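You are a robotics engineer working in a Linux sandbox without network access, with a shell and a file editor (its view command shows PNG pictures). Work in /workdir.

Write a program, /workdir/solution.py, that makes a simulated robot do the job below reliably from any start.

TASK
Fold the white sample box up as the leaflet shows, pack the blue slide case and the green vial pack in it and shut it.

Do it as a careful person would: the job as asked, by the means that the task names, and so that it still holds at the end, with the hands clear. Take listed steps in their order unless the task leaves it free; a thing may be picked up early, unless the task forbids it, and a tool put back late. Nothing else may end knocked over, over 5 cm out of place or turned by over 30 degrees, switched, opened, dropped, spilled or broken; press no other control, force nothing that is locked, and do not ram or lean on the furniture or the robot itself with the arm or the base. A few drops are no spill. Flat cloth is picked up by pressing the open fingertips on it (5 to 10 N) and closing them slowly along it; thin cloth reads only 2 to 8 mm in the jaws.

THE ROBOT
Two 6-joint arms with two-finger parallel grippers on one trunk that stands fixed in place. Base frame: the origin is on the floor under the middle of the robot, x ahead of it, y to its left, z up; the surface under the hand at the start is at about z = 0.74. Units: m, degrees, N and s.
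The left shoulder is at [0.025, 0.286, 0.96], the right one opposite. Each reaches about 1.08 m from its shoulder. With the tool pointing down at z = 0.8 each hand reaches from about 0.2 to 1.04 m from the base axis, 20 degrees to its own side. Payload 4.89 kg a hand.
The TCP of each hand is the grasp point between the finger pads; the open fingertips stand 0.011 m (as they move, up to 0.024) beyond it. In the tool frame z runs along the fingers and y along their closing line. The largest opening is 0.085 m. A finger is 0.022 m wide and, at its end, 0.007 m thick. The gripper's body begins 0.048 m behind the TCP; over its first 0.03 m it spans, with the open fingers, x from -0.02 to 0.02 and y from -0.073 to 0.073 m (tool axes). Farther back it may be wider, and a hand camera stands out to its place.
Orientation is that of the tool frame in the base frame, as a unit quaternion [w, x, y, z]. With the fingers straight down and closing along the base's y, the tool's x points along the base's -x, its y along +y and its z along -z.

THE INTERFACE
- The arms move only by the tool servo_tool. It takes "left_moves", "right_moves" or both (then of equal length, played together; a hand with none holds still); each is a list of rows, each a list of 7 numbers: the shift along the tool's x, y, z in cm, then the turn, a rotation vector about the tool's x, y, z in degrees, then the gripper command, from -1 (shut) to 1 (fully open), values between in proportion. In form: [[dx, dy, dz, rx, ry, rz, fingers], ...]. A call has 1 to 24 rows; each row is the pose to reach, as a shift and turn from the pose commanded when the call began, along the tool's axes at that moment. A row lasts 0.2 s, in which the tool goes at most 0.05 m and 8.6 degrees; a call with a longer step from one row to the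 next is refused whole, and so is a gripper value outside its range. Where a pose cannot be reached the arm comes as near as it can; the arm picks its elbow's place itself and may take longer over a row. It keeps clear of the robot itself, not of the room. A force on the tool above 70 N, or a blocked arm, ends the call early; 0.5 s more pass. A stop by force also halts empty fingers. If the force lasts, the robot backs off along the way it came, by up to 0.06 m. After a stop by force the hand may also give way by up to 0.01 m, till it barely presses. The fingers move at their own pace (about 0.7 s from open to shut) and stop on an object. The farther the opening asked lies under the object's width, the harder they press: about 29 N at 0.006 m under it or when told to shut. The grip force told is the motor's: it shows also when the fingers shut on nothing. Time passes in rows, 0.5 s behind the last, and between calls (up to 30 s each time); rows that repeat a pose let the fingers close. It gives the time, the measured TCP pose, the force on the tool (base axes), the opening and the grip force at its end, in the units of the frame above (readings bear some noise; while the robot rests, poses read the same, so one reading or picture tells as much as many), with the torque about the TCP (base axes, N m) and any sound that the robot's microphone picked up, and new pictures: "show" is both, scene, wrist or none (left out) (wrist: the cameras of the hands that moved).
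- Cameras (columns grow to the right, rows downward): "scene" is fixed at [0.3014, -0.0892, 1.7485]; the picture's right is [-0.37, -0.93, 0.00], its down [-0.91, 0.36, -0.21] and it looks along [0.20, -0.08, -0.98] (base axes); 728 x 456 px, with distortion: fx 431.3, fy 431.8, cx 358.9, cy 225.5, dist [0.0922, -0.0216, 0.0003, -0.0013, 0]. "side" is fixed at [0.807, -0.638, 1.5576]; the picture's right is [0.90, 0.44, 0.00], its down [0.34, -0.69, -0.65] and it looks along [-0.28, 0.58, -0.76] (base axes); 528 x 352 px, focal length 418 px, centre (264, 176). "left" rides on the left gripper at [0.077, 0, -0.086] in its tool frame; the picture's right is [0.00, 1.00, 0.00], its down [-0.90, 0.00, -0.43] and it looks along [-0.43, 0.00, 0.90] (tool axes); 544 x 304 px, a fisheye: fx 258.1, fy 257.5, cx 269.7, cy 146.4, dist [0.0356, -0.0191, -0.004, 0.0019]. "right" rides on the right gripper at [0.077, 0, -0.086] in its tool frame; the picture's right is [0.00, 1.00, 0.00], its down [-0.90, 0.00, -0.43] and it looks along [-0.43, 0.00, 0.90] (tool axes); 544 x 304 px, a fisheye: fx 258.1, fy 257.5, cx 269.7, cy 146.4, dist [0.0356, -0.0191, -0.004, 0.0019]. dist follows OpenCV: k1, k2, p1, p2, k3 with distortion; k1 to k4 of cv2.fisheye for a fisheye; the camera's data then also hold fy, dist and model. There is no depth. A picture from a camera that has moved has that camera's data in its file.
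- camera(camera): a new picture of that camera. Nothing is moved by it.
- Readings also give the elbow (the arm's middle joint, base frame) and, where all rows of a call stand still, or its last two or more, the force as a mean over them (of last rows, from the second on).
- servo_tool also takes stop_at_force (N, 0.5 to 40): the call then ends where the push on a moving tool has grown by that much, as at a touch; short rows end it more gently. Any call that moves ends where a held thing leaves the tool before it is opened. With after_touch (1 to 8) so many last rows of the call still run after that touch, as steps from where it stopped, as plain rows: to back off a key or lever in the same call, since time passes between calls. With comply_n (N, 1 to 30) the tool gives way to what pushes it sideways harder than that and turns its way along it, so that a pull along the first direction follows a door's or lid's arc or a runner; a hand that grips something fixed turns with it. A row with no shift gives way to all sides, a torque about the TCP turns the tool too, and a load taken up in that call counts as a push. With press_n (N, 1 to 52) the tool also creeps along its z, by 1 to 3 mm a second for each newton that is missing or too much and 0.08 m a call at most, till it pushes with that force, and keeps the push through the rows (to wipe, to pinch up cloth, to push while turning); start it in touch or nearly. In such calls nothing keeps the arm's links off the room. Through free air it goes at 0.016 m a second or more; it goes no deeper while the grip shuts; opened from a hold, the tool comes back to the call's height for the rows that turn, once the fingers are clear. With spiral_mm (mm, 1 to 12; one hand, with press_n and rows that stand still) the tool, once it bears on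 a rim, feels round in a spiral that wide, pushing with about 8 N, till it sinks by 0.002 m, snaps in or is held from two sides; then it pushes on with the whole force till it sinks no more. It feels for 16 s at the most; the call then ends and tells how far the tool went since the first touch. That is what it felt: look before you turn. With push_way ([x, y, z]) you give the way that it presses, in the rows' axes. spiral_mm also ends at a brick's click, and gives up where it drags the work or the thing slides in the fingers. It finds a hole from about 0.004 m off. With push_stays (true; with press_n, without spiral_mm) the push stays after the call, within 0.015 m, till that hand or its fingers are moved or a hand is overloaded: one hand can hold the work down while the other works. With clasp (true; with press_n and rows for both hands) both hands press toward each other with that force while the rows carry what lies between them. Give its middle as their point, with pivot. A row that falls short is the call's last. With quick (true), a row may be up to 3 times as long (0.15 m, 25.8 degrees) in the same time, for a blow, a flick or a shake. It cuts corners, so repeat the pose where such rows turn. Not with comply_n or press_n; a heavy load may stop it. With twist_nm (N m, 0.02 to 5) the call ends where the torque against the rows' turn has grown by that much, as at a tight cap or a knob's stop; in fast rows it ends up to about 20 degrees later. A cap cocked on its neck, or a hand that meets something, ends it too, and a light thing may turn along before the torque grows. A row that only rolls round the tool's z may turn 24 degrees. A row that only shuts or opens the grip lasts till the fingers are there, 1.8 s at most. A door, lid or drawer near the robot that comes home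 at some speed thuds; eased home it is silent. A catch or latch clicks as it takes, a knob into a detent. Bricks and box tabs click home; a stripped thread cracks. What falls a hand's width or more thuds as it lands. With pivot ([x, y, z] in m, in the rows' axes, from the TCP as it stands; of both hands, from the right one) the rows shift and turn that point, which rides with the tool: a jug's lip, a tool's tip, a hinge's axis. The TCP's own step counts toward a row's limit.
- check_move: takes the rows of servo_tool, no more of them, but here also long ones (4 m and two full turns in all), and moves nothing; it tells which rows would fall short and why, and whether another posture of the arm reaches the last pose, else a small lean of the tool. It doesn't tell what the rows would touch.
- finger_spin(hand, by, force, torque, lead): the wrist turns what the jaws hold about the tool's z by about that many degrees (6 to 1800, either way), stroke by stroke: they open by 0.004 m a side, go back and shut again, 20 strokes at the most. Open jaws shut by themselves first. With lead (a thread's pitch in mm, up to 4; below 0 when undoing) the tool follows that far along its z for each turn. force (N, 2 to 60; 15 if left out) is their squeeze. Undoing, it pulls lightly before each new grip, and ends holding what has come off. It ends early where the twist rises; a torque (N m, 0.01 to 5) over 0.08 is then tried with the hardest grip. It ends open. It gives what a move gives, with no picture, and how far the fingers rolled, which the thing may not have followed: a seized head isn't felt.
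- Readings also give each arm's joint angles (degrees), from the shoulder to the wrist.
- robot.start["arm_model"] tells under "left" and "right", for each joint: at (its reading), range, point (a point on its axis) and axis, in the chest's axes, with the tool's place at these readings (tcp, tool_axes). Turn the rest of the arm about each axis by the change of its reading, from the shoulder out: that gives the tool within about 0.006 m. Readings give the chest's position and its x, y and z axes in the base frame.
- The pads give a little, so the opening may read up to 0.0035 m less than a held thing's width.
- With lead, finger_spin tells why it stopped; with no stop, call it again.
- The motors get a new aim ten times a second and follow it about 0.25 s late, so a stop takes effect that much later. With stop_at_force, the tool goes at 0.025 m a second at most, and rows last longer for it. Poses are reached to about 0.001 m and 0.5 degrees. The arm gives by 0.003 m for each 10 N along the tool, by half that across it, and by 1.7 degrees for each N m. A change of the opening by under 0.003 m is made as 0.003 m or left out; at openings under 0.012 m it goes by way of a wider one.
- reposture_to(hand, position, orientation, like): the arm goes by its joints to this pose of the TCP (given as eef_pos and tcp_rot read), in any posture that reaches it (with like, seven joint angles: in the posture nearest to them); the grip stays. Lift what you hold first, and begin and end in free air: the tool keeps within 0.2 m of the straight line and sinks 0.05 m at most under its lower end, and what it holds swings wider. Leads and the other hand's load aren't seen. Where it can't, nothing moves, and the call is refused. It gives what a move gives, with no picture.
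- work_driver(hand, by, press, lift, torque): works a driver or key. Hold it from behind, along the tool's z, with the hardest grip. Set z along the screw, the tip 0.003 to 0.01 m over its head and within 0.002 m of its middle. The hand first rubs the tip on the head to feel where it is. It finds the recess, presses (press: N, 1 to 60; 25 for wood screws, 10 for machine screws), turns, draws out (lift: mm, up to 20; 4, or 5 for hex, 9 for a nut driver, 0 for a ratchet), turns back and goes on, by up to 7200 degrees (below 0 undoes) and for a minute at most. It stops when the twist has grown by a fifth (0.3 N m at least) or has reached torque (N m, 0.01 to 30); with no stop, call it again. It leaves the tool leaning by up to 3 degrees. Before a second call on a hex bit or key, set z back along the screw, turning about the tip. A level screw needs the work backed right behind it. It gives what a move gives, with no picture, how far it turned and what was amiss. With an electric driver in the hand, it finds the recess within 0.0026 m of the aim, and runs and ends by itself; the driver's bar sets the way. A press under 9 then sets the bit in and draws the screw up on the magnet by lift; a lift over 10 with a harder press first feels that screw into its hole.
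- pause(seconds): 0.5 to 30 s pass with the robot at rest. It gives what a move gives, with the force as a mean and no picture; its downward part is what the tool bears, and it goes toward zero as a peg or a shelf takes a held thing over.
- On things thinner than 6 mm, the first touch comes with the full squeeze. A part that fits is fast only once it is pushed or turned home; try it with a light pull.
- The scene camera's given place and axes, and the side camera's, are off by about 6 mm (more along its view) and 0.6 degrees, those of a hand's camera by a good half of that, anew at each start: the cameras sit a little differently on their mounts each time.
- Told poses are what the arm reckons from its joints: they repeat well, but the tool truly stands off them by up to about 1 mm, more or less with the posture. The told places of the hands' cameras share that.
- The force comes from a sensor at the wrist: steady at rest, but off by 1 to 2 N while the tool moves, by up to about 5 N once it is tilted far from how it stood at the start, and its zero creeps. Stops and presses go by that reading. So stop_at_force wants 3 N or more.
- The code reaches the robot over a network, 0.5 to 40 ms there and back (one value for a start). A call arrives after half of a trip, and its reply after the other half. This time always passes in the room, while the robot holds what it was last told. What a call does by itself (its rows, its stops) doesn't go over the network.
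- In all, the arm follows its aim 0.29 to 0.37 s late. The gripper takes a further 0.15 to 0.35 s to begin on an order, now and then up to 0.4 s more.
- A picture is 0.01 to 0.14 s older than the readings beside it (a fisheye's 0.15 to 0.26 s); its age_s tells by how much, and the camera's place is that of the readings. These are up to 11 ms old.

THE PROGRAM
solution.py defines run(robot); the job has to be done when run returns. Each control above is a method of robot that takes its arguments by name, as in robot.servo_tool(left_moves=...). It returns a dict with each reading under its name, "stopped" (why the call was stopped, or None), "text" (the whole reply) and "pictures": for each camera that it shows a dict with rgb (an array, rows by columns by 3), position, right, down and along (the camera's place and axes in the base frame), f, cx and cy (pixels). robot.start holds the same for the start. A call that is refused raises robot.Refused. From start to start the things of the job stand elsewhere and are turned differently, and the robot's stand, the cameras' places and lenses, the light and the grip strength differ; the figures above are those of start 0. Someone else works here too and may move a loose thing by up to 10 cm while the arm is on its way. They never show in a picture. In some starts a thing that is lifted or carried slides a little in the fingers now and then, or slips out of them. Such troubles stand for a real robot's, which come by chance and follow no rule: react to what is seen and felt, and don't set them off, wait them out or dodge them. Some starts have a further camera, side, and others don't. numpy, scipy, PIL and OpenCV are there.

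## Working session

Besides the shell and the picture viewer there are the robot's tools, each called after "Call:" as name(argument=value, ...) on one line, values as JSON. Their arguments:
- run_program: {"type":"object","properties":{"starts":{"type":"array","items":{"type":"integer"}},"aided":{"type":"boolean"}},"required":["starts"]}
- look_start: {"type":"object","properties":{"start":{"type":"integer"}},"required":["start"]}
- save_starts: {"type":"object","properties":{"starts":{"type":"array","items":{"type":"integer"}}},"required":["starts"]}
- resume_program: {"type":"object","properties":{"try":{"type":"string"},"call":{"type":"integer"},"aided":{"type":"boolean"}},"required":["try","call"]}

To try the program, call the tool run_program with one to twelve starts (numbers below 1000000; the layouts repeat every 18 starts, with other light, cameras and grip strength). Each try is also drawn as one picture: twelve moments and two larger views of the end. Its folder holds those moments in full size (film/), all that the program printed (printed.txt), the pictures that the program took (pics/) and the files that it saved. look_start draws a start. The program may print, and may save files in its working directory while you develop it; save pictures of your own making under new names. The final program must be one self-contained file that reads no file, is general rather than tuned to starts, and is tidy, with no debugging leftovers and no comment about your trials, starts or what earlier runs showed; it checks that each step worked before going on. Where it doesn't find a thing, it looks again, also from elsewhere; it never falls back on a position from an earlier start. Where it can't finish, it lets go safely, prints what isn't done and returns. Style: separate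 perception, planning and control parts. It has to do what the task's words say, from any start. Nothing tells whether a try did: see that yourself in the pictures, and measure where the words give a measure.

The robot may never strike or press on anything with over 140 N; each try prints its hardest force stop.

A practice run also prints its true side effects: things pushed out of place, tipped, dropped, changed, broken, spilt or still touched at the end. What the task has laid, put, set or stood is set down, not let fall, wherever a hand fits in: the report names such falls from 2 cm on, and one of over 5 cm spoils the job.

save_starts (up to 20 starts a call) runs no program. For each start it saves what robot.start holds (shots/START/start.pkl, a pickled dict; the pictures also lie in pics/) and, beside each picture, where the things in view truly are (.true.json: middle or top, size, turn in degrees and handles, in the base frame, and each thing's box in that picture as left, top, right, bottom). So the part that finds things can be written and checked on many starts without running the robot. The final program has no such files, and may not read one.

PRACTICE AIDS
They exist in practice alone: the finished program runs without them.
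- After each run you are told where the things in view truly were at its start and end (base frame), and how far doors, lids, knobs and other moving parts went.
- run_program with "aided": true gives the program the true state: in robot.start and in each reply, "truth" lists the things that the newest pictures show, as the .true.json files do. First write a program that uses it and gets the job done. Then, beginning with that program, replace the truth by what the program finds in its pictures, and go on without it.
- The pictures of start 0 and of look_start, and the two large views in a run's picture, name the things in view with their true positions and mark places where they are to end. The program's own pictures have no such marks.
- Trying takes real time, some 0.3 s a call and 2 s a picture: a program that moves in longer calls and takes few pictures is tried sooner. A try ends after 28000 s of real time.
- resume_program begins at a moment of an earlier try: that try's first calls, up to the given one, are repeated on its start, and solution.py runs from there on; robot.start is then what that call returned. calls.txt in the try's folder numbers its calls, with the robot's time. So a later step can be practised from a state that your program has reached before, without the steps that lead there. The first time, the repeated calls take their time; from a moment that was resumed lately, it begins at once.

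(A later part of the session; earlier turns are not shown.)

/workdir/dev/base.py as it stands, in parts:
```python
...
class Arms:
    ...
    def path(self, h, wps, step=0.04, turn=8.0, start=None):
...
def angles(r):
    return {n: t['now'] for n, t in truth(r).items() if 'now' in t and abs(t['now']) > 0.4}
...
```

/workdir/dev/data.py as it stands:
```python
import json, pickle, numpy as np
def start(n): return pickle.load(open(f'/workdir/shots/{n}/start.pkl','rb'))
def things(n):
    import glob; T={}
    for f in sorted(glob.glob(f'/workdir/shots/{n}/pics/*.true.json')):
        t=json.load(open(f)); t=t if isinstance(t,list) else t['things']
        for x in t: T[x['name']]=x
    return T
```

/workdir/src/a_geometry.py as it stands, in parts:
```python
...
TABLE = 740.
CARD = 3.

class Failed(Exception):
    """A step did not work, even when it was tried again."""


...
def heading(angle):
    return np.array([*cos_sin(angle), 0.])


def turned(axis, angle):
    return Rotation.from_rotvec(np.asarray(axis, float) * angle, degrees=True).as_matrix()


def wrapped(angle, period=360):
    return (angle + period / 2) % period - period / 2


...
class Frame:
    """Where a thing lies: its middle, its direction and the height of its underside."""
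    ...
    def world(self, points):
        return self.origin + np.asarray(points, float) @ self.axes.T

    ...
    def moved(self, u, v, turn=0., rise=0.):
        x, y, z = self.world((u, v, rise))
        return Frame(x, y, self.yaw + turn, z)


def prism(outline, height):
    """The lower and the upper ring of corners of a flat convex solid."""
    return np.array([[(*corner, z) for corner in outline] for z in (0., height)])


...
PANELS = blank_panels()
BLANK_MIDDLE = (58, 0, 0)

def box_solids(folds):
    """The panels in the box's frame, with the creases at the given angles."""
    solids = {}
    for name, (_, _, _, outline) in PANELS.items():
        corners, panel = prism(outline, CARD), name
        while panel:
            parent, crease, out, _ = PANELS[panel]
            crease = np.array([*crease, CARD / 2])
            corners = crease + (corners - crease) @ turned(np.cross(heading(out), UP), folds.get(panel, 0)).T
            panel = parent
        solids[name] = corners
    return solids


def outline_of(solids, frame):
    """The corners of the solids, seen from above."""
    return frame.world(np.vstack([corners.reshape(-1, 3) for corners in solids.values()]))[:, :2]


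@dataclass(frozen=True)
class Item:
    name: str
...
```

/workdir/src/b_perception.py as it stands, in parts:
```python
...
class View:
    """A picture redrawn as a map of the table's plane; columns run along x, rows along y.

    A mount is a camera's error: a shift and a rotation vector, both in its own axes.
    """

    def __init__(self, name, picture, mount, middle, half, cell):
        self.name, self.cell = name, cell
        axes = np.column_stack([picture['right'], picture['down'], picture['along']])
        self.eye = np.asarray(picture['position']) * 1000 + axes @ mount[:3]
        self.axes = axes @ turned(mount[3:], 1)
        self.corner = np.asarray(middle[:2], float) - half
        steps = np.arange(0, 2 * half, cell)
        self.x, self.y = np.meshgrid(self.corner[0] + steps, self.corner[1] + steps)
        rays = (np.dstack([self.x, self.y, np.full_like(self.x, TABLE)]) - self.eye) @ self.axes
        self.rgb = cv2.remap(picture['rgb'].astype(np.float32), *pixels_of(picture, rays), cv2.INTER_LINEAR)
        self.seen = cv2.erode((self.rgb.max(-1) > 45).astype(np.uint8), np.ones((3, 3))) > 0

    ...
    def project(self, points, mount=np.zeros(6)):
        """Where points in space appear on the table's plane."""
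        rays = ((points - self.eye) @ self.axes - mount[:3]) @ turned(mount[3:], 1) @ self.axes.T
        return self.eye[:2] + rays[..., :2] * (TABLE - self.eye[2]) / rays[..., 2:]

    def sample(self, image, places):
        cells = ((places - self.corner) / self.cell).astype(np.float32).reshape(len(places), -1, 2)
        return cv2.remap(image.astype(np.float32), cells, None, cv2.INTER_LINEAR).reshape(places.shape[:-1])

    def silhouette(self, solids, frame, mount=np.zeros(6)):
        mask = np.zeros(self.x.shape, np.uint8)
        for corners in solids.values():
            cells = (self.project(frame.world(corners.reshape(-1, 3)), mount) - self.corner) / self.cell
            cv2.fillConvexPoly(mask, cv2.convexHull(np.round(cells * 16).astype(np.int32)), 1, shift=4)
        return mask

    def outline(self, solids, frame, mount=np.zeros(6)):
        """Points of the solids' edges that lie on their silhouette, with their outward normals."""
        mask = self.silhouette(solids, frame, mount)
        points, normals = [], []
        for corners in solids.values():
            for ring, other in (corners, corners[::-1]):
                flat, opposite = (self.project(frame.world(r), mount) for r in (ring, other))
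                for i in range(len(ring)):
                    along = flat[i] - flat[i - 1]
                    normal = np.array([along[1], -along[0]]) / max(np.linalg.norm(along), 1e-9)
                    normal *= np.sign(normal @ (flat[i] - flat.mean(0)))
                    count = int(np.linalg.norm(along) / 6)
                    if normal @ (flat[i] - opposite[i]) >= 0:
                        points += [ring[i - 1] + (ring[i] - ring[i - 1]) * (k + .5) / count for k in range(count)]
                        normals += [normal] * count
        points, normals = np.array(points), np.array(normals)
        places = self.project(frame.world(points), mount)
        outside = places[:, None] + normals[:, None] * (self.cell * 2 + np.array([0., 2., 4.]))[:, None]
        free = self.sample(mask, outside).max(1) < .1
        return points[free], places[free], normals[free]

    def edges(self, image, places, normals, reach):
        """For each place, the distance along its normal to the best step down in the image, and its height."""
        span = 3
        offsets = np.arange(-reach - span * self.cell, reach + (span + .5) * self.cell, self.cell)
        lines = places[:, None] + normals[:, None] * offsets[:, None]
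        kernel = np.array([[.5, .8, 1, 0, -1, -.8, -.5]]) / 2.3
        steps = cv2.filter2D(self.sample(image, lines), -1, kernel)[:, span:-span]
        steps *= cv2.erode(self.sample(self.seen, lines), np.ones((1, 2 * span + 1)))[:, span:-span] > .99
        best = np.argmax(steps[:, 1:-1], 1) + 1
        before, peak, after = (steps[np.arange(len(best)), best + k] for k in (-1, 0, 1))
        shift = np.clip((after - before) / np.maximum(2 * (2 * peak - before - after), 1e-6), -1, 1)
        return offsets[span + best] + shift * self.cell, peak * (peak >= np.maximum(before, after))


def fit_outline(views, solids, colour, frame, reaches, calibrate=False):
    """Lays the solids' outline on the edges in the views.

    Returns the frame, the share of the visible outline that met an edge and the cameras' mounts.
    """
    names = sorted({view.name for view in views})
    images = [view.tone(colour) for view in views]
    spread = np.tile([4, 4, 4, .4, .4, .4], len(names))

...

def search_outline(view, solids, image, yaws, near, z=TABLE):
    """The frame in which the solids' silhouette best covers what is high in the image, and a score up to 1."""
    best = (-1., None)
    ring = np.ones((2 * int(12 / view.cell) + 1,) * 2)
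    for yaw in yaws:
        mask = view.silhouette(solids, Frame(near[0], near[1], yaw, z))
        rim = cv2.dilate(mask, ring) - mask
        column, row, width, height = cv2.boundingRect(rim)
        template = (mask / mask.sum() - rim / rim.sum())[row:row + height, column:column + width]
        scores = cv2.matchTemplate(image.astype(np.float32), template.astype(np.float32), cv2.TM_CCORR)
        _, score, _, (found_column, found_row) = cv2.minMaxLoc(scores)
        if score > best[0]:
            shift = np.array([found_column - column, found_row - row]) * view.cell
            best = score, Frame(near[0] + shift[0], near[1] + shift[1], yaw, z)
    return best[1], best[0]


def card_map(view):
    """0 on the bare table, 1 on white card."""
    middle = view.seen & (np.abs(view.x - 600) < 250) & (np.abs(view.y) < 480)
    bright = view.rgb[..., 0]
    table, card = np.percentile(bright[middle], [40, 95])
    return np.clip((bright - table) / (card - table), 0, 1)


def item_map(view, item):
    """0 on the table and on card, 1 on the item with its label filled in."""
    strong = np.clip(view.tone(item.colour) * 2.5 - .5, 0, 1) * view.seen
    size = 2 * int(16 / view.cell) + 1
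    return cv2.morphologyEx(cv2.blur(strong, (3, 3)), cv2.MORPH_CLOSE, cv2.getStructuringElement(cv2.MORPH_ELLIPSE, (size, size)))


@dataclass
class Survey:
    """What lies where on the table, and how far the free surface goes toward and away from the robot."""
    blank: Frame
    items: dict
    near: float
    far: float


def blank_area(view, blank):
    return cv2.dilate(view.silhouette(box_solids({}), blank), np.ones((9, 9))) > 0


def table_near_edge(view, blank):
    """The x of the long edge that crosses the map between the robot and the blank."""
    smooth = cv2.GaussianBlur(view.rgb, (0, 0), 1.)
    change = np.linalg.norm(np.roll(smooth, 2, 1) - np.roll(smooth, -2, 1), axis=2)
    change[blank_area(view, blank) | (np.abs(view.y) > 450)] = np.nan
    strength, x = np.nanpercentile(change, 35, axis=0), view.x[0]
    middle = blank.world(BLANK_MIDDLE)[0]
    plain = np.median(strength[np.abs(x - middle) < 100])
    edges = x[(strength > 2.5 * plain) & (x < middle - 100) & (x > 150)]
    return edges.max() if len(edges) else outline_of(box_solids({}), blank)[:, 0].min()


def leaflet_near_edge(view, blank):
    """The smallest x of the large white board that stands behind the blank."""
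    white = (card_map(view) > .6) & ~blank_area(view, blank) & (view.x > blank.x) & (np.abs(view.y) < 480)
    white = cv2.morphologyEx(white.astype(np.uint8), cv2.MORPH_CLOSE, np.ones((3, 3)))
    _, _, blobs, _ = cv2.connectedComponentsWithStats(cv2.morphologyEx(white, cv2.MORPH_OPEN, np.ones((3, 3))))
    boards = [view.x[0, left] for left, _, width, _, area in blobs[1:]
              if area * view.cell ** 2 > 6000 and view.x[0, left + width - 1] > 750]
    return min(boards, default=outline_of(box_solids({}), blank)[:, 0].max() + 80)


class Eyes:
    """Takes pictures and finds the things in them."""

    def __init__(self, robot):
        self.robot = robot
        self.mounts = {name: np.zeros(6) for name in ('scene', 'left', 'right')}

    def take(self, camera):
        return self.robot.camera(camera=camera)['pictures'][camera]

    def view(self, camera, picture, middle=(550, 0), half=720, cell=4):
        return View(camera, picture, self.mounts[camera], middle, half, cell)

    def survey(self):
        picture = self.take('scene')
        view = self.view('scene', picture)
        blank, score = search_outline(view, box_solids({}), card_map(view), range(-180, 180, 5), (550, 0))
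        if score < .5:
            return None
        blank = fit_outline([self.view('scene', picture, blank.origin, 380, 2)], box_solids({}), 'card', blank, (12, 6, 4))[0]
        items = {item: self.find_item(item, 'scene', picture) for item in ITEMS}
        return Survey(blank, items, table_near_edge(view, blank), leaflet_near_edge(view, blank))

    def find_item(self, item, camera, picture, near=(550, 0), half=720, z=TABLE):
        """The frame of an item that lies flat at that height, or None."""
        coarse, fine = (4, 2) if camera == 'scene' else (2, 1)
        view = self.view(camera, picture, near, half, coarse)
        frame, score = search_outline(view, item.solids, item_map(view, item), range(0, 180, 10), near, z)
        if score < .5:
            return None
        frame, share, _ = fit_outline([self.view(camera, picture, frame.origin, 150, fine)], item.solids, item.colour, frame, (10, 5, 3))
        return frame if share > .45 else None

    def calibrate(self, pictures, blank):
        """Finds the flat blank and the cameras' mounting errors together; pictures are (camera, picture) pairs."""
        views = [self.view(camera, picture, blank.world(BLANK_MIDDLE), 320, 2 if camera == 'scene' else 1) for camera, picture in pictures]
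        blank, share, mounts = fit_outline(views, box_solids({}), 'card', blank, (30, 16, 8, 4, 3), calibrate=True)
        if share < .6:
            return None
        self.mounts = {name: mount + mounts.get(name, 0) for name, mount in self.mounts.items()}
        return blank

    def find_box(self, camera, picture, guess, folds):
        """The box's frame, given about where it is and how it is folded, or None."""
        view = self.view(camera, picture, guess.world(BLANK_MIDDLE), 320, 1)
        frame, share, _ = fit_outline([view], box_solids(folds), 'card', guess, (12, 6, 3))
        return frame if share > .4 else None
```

View /workdir/dev/m1.png

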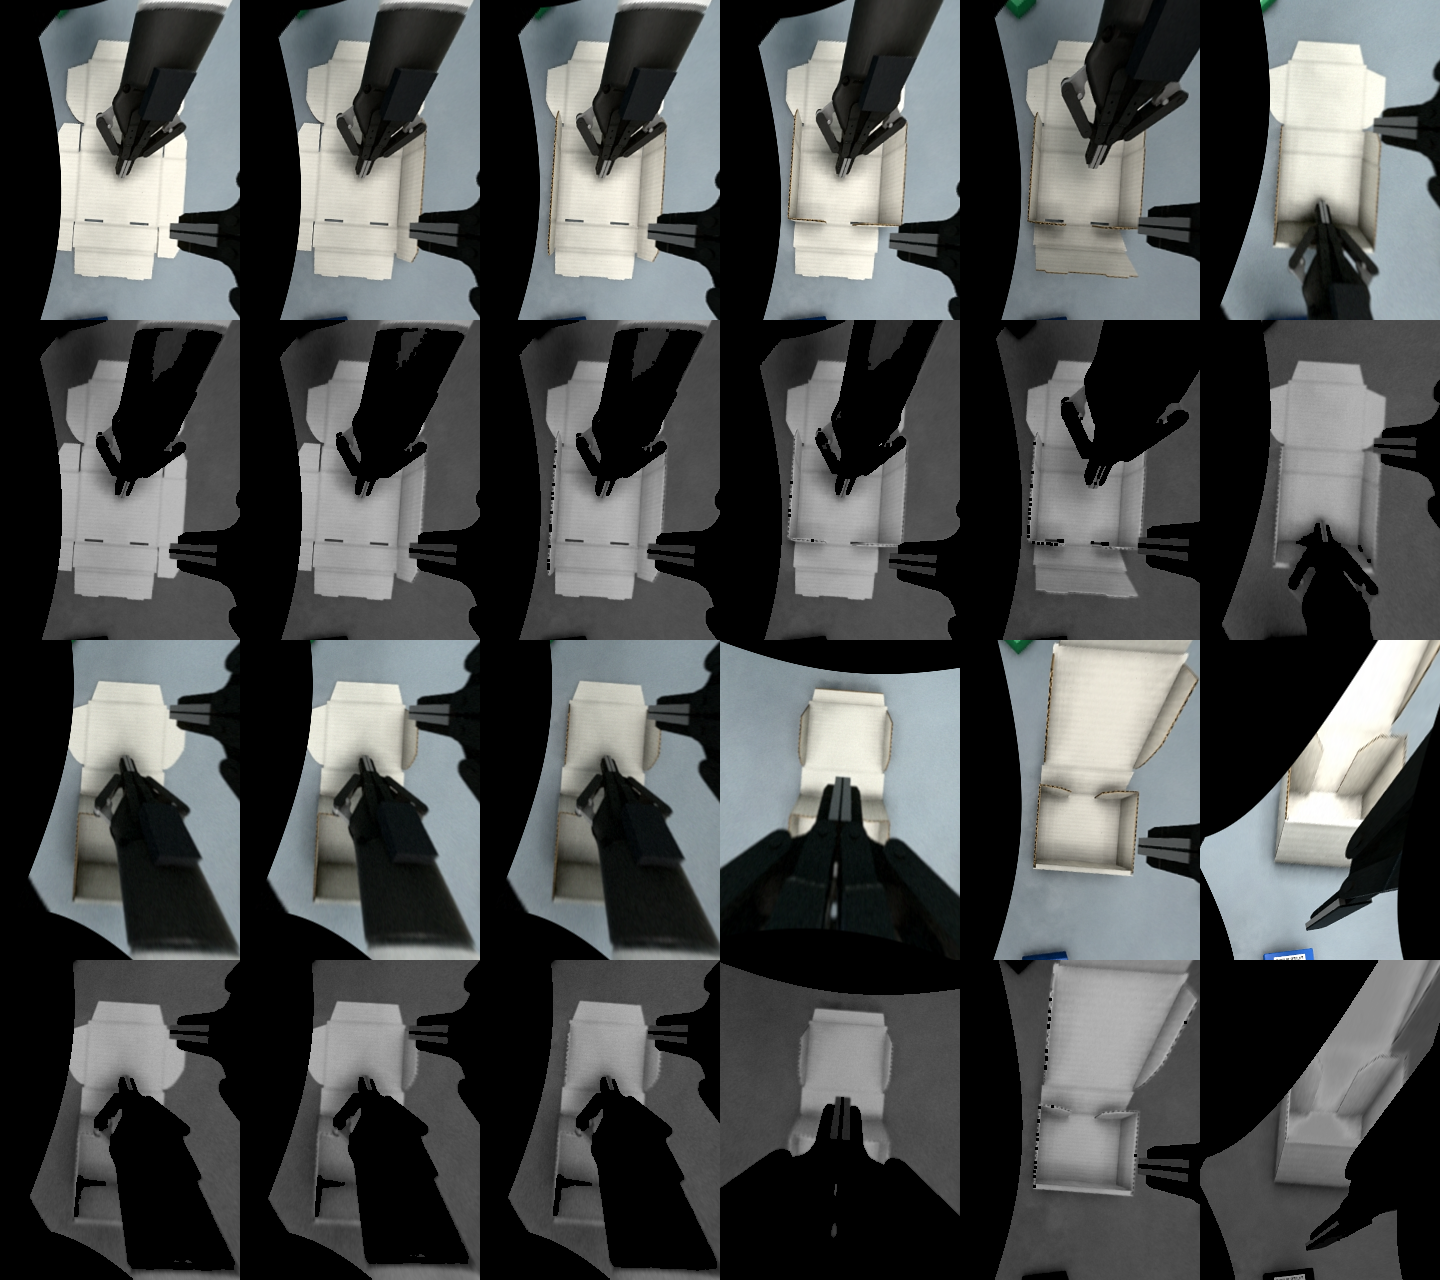

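```bash
cd /workdir && mkdir -p bak && cp -r src bak/src_038 && python3 - <<'E'
p='src/a_geometry.py'; s=open(p).read()
s=s.replace("    return Rotation.from_rotvec(np.asarray(axis, float) * angle, degrees=True).as_matrix()","    return cv2.Rodrigues(np.radians(np.asarray(axis, float) * angle))[0]")
s=s.replace('''        return Frame(x, y, self.yaw + turn, z)

''','''        return Frame(x, y, self.yaw + turn, z)

    def is_near(self, other, distance, turn, period=360):
        return np.hypot(self.x - other.x, self.y - other.y) < distance and abs(wrapped(self.yaw - other.yaw, period)) < turn

''')
a=s.index("def box_solids(folds):"); b=s.index("@dataclass(frozen=True)")
s=s[:a]+'''def box_solids(folds):
    """The panels in the box's frame, with the creases at the given angles."""
    solids, places = {}, {None: (np.eye(3), np.zeros(3))}
    for name, (parent, crease, out, outline) in PANELS.items():
        axes, shift = places[parent]
        crease, fold = np.array([*crease, CARD / 2]), turned(heading(out - 90), folds.get(name, 0))
        axes, shift = places[name] = axes @ fold, shift + axes @ (crease - fold @ crease)
        solids[name] = shift + prism(outline, CARD) @ axes.T
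    return solids


def corners_of(solids):
    return np.vstack([corners.reshape(-1, 3) for corners in solids.values()])


def footprint(solids, frame):
    """The corners of the solids, seen from above."""
    return frame.world(corners_of(solids))[:, :2]


'''+s[b:]
s=s.replace("class Failed(Exception):\n    \"\"\"A step did not work, even when it was tried again.\"\"\"","class Failed(Exception):\n    \"\"\"A step did not work.\"\"\"")
open(p,'w').write(s)

p='src/b_perception.py'; s=open(p).read()
s=s.replace("outline_of(","footprint(")
s=s.replace('''    """A picture redrawn as a map of the table's plane; columns run along x, rows along y.
''','''    """A picture redrawn as a map of a level plane; columns run along x, rows along y.
''')
s=s.replace("        self.name, self.cell = name, cell\n","        self.name, self.cell, self.level = name, cell, middle[2]\n")
s=s.replace("np.full_like(self.x, TABLE)]","np.full_like(self.x, self.level)]")
s=s.replace('''"""Where points in space appear on the table's plane."""''','''"""Where points in space appear on the map."""''')
s=s.replace("(TABLE - self.eye[2]) / rays","(self.level - self.eye[2]) / rays")
a=s.index("    def outline(self, solids"); b=s.index("    def edges(self")
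s=s[:a]+'''    def outline(self, solids, frame, mount):
        """Points of the solids' edges that lie on their silhouette.

        Returns them as mixes of the solids' corners, their places on the map and their outward normals.
        """
        flat = self.project(frame.world(corners_of(solids)), mount)
        pick = np.eye(len(flat))
        mixes, normals, first = [], [], 0
        for corners in solids.values():
            rings = first + np.arange(corners.size // 3).reshape(2, -1)
            first += rings.size
            for ring, other in (rings, rings[::-1]):
                for start, end, opposite in zip(np.roll(ring, 1), ring, other):
                    along = flat[end] - flat[start]
                    normal = np.array([along[1], -along[0]]) / max(np.linalg.norm(along), 1e-9)
                    normal *= np.sign(normal @ (flat[end] - flat[ring].mean(0)))
                    count = int(min(np.linalg.norm(along), 300) / 6)
                    if normal @ (flat[end] - flat[opposite]) >= 0:
                        mixes += [pick[start] + (pick[end] - pick[start]) * (k + .5) / count for k in range(count)]
                        normals += [normal] * count
        mixes, normals = np.array(mixes), np.array(normals)
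        places = self.project(frame.world(mixes @ corners_of(solids)), mount)
        outside = places[:, None] + normals[:, None] * (self.cell * 2 + np.array([0., 2., 4.]))[:, None]
        free = self.sample(self.silhouette(solids, frame, mount), outside).max(1) < .1
        return mixes[free], places[free], normals[free]

'''+s[b:]
a=s.index("def fit_outline("); b=s.index("def search_outline(")
s=s[:a]+'''@dataclass
class Fit:
    """A model laid on pictures; share is the part of its visible outline that met an edge."""
    frame: Frame
    folds: dict
    mounts: dict
    share: float = 0.


def fit_outline(views, model, colour, frame, reaches, folds=None, loose=(), calibrate=False):
    """Lays the outline of model(folds) on the edges in the views.

    The frame is adjusted, the loose creases' angles too and, to calibrate, the cameras' mounts.
    """
    names, folds = sorted({view.name for view in views}), folds or {}
    images = [view.tone(colour) for view in views]
    spread = np.array([4.] * len(loose) + [4, 4, 4, .4, .4, .4] * len(names) * calibrate)

    def unpack(values):
        bends, errors = np.split(values[3:], [len(loose)])
        mounts = errors.reshape(-1, 6) if calibrate else np.zeros((len(names), 6))
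        bent = {panel: folds.get(panel, 0) + bend for panel, bend in zip(loose, bends)}
        return Fit(Frame(*values[:3], frame.z), {**folds, **bent}, dict(zip(names, mounts)))

    def misses(values):
        fit = unpack(values)
        corners = fit.frame.world(corners_of(model(fit.folds)))
        return np.concatenate([np.sum((view.project(mixes @ corners, fit.mounts[view.name]) - edges) * normals, 1) / view.cell
                               for view, mixes, edges, normals in matches] + [values[3:] / spread])

    values = np.concatenate([[frame.x, frame.y, frame.yaw], spread * 0])
    for reach in reaches:
        fit, matches, visible = unpack(values), [], 0
        for view, image in zip(views, images):
            mixes, places, normals = view.outline(model(fit.folds), fit.frame, fit.mounts[view.name])
            if len(mixes):
                offsets, heights = view.edges(image, places, normals, max(reach, 2 * view.cell))
                good = heights > .15
                visible += np.sum(view.sample(view.seen, places) > .99)
                matches.append((view, mixes[good], (places + normals * offsets[:, None])[good], normals[good]))
        count = sum(len(match[1]) for match in matches)
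        if count < 12:
            return fit
        values = least_squares(misses, values, loss='cauchy', f_scale=max(reach / 4 / views[0].cell, .7), x_scale='jac', max_nfev=25).x
    fit = unpack(values)
    fit.share = np.sum(np.abs(misses(values)[:count]) < 1.5) / max(visible, 20)
    return fit


def read_folds(view, frame, folds, loose):
    """The folds, with the loose creases at the angles whose silhouettes agree best with the view."""
    card = (2 * card_map(view) - 1) * view.seen * view.cell ** 2

    def agreement(panel, angle):
        return np.sum(view.silhouette(box_solids({**folds, panel: angle}), frame) * card) - 2 * abs(angle - folds.get(panel, 0))

    for panel in loose:
        folds = {**folds, panel: max([folds.get(panel, 0), *range(0, 95, 5)], key=lambda angle: agreement(panel, angle))}
    return folds


'''+s[b:]
s=s.replace("def search_outline(view, solids, image, yaws, near, z=TABLE):","def search_outline(view, solids, image, yaws, z=TABLE):")
s=s.replace("""    best = (-1., None)
    ring =""","""    best, near = (-1., None), (view.x.mean(), view.y.mean())
    ring =""")
a=s.index("def card_map("); b=s.index("def item_map(")
s=s[:a]+'''def card_map(view):
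    """0 on the bare table, 1 on white card."""
    middle = view.seen & (np.abs(view.x - 550) < 300) & (np.abs(view.y) < 480)
    if not middle.any():
        return np.zeros(view.x.shape)
    tone = view.tone('card')
    table, card = np.percentile(tone[middle], [35, 96])
    return np.clip((tone - table) / max(card - table, .3) * 1.6 - .15, 0, 1) * view.seen


'''+s[b:]
a=s.index("@dataclass\nclass Survey:"); b=s.index("def blank_area(")
s=s[:a]+s[b:]
a=s.index("class Eyes:")
s=s[:a]+'''class Eyes:
    """Takes pictures and finds the things in them. A shot is a camera's name with one of its pictures."""

    def __init__(self, robot):
        self.robot = robot
        self.mounts = {name: np.zeros(6) for name in ('scene', 'left', 'right')}

    def take(self, camera):
        return camera, self.robot.camera(camera=camera)['pictures'][camera]

    def view(self, shot, middle=(550, 0, TABLE), half=720, cell=4):
        return View(*shot, self.mounts[shot[0]], middle, half, cell)

    def close_view(self, shot, middle, half):
        return self.view(shot, middle, half, 2 if shot[0] == 'scene' else 1)

    def free_depth(self, shot, blank):
        """How far the free surface goes toward the robot and away from it."""
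        view = self.view(shot)
        return table_near_edge(view, blank), leaflet_near_edge(view, blank)

    def search_box(self, shot, folds, loose):
        """The fit of the box wherever it is, or None."""
        view = self.view(shot)
        frame, score = search_outline(view, box_solids(folds), card_map(view), range(-180, 180, 5))
        return self.find_box(shot, frame, folds, loose) if score > .4 else None

    def find_box(self, shot, guess, folds, loose):
        """The fit of the box, given about where it is and how it is folded, or None."""
        middle = guess.world(BLANK_MIDDLE)
        folds = read_folds(self.view(shot, middle, 320, 2), guess, folds, loose)
        fit = fit_outline([self.close_view(shot, middle, 320)], box_solids, 'card', guess, (16, 8, 3), folds, loose)
        return fit if fit.share > .6 else None

    def find_item(self, item, shot, near=None, z=TABLE):
        """The frame of an item that lies flat at that height, anywhere or near a frame, or None."""
        top = z + item.height
        view = self.view(shot, (near.x, near.y, top), 200, 2) if near else self.view(shot, (550, 0, top))
        frame, score = search_outline(view, item.solids, item_map(view, item), range(0, 180, 10), z)
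        if score < .5:
            return None
        fit = fit_outline([self.close_view(shot, (frame.x, frame.y, top), 150)], lambda _: item.solids, item.colour, frame, (10, 5, 3))
        return fit.frame if fit.share > .45 else None

    def calibrate(self, shots, blank):
        """Finds the flat blank and the cameras' mounting errors together; returns its frame or None."""
        views = [self.close_view(shot, blank.world(BLANK_MIDDLE), 320) for shot in shots]
        fit = fit_outline(views, box_solids, 'card', blank, (30, 16, 8, 4, 3), calibrate=True)
        if fit.share < .7:
            return None
        self.mounts = {name: mount + fit.mounts.get(name, 0) for name, mount in self.mounts.items()}
        return fit.frame
'''
open(p,'w').write(s)
E
cat src/a_*.py src/b_*.py > dev/per.py && cat > dev/t1.py <<'E'
import sys, time; sys.path.insert(0,'/workdir/dev')
import data, per as S, numpy as np
for n in range(int(sys.argv[1]), int(sys.argv[2])):
    st=data.start(n); T=data.things(n); E=S.Eyes(None); shot=('scene',st['pictures']['scene'])
    t0=time.time(); v=E.view(shot); fr,score=S.search_outline(v,S.box_solids({}),S.card_map(v),range(-180,180,5))
    f=E.find_box(shot,fr,{},()); b=T['white sample box']
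    err=None if f is None else (round(f.frame.x-b['centre'][0]*1000),round(f.frame.y-b['centre'][1]*1000),round(S.wrapped(f.frame.yaw-b['yaw']-90)),round(f.share,2))
    print(n,round(score,2),err,np.round(E.free_depth(shot,fr)).tolist(),[bool(E.find_item(i,shot)) for i in S.ITEMS],round(time.time()-t0,1))
E
python3 dev/t1.py 0 36
```

```text
0 0.94 (-1, -4, 0, np.float64(1.0)) [290.0, 798.0] [True, True] 0.9
1 0.91 (1, -13, -1, np.float64(0.67)) [290.0, 818.0] [True, True] 1.0
2 0.85 (1, 5, 0, np.float64(0.98)) [290.0, 794.0] [True, True] 1.0
3 0.85 (13, 0, 0, np.float64(0.99)) [302.0, 838.0] [True, True] 0.9
4 0.94 (21, 11, 1, np.float64(0.99)) [402.0, 922.0] [True, True] 0.9
5 0.95 (-5, 3, -1, np.float64(0.99)) [430.0, 838.0] [True, True] 0.9
6 0.87 (-6, -20, -1, np.float64(0.98)) [282.0, 758.0] [True, True] 1.0
7 0.78 (3, 0, -1, np.float64(0.78)) [338.0, 798.0] [False, True] 0.9
8 0.88 (9, 2, 0, np.float64(0.76)) [394.0, 866.0] [True, True] 1.0
9 0.93 (6, -1, 0, np.float64(1.0)) [346.0, 822.0] [True, True] 0.9
10 0.88 (0, 4, 0, np.float64(1.0)) [290.0, 782.0] [True, True] 1.0
11 0.84 (6, 15, 0, np.float64(0.86)) [294.0, 806.0] [True, True] 1.0
12 0.89 (4, 18, -1, np.float64(0.98)) [386.0, 782.0] [True, True] 0.9
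13 0.89 (3, 7, 0, np.float64(1.0)) [390.0, 846.0] [True, True] 0.9
14 0.83 (-14, 7, 1, np.float64(1.0)) [230.0, 754.0] [True, True] 1.3
15 0.87 (8, -18, 0, np.float64(0.99)) [294.0, 842.0] [True, True] 0.9
16 0.93 (-8, 8, 0, np.float64(0.83)) [326.0, 658.0] [True, True] 1.1
17 0.92 (-13, 5, 0, np.float64(0.98)) [326.0, 798.0] [True, True] 1.0
18 0.94 (10, 5, 0, np.float64(0.96)) [294.0, 802.0] [True, True] 1.0
19 0.89 (3, -3, 0, np.float64(1.0)) [294.0, 826.0] [True, True] 0.9
20 0.86 (10, 5, 0, np.float64(0.99)) [298.0, 802.0] [True, True] 0.9
21 0.87 (-3, 12, 0, np.float64(0.99)) [286.0, 822.0] [True, True] 0.8
22 0.92 (-3, -5, 0, np.float64(0.76)) [378.0, 898.0] [True, False] 0.9
23 0.88 (4, -3, 0, np.float64(0.94)) [294.0, 850.0] [True, True] 0.8
24 0.87 (-1, -15, -1, np.float64(1.0)) [290.0, 766.0] [True, True] 1.0
25 0.94 (10, -16, 0, np.float64(1.0)) [506.0, 794.0] [True, True] 1.0
26 0.95 (-3, -1, 0, np.float64(0.91)) [386.0, 850.0] [True, True] 1.0
27 0.94 (-5, 7, 0, np.float64(1.0)) [334.0, 806.0] [True, True] 0.9
28 0.84 (-7, -9, 0, np.float64(0.69)) [278.0, 786.0] [True, True] 1.0
29 0.83 (17, 4, 1, np.float64(0.9)) [310.0, 814.0] [True, True] 0.9
30 0.86 (8, -7, -1, np.float64(1.0)) [298.0, 790.0] [True, True] 0.9
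31 0.89 (0, -4, 0, np.float64(0.98)) [386.0, 846.0] [True, True] 0.9
32 0.8 (-6, 3, 0, np.float64(0.77)) [234.0, 770.0] [True, True] 1.1
33 0.9 (1, 4, 0, np.float64(0.99)) [290.0, 838.0] [True, True] 0.9
34 0.91 (0, 5, 0, np.float64(1.0)) [334.0, 662.0] [True, True] 0.9
35 0.9 (8, 4, 0, np.float64(0.99)) [346.0, 822.0] [True, True] 0.8
```

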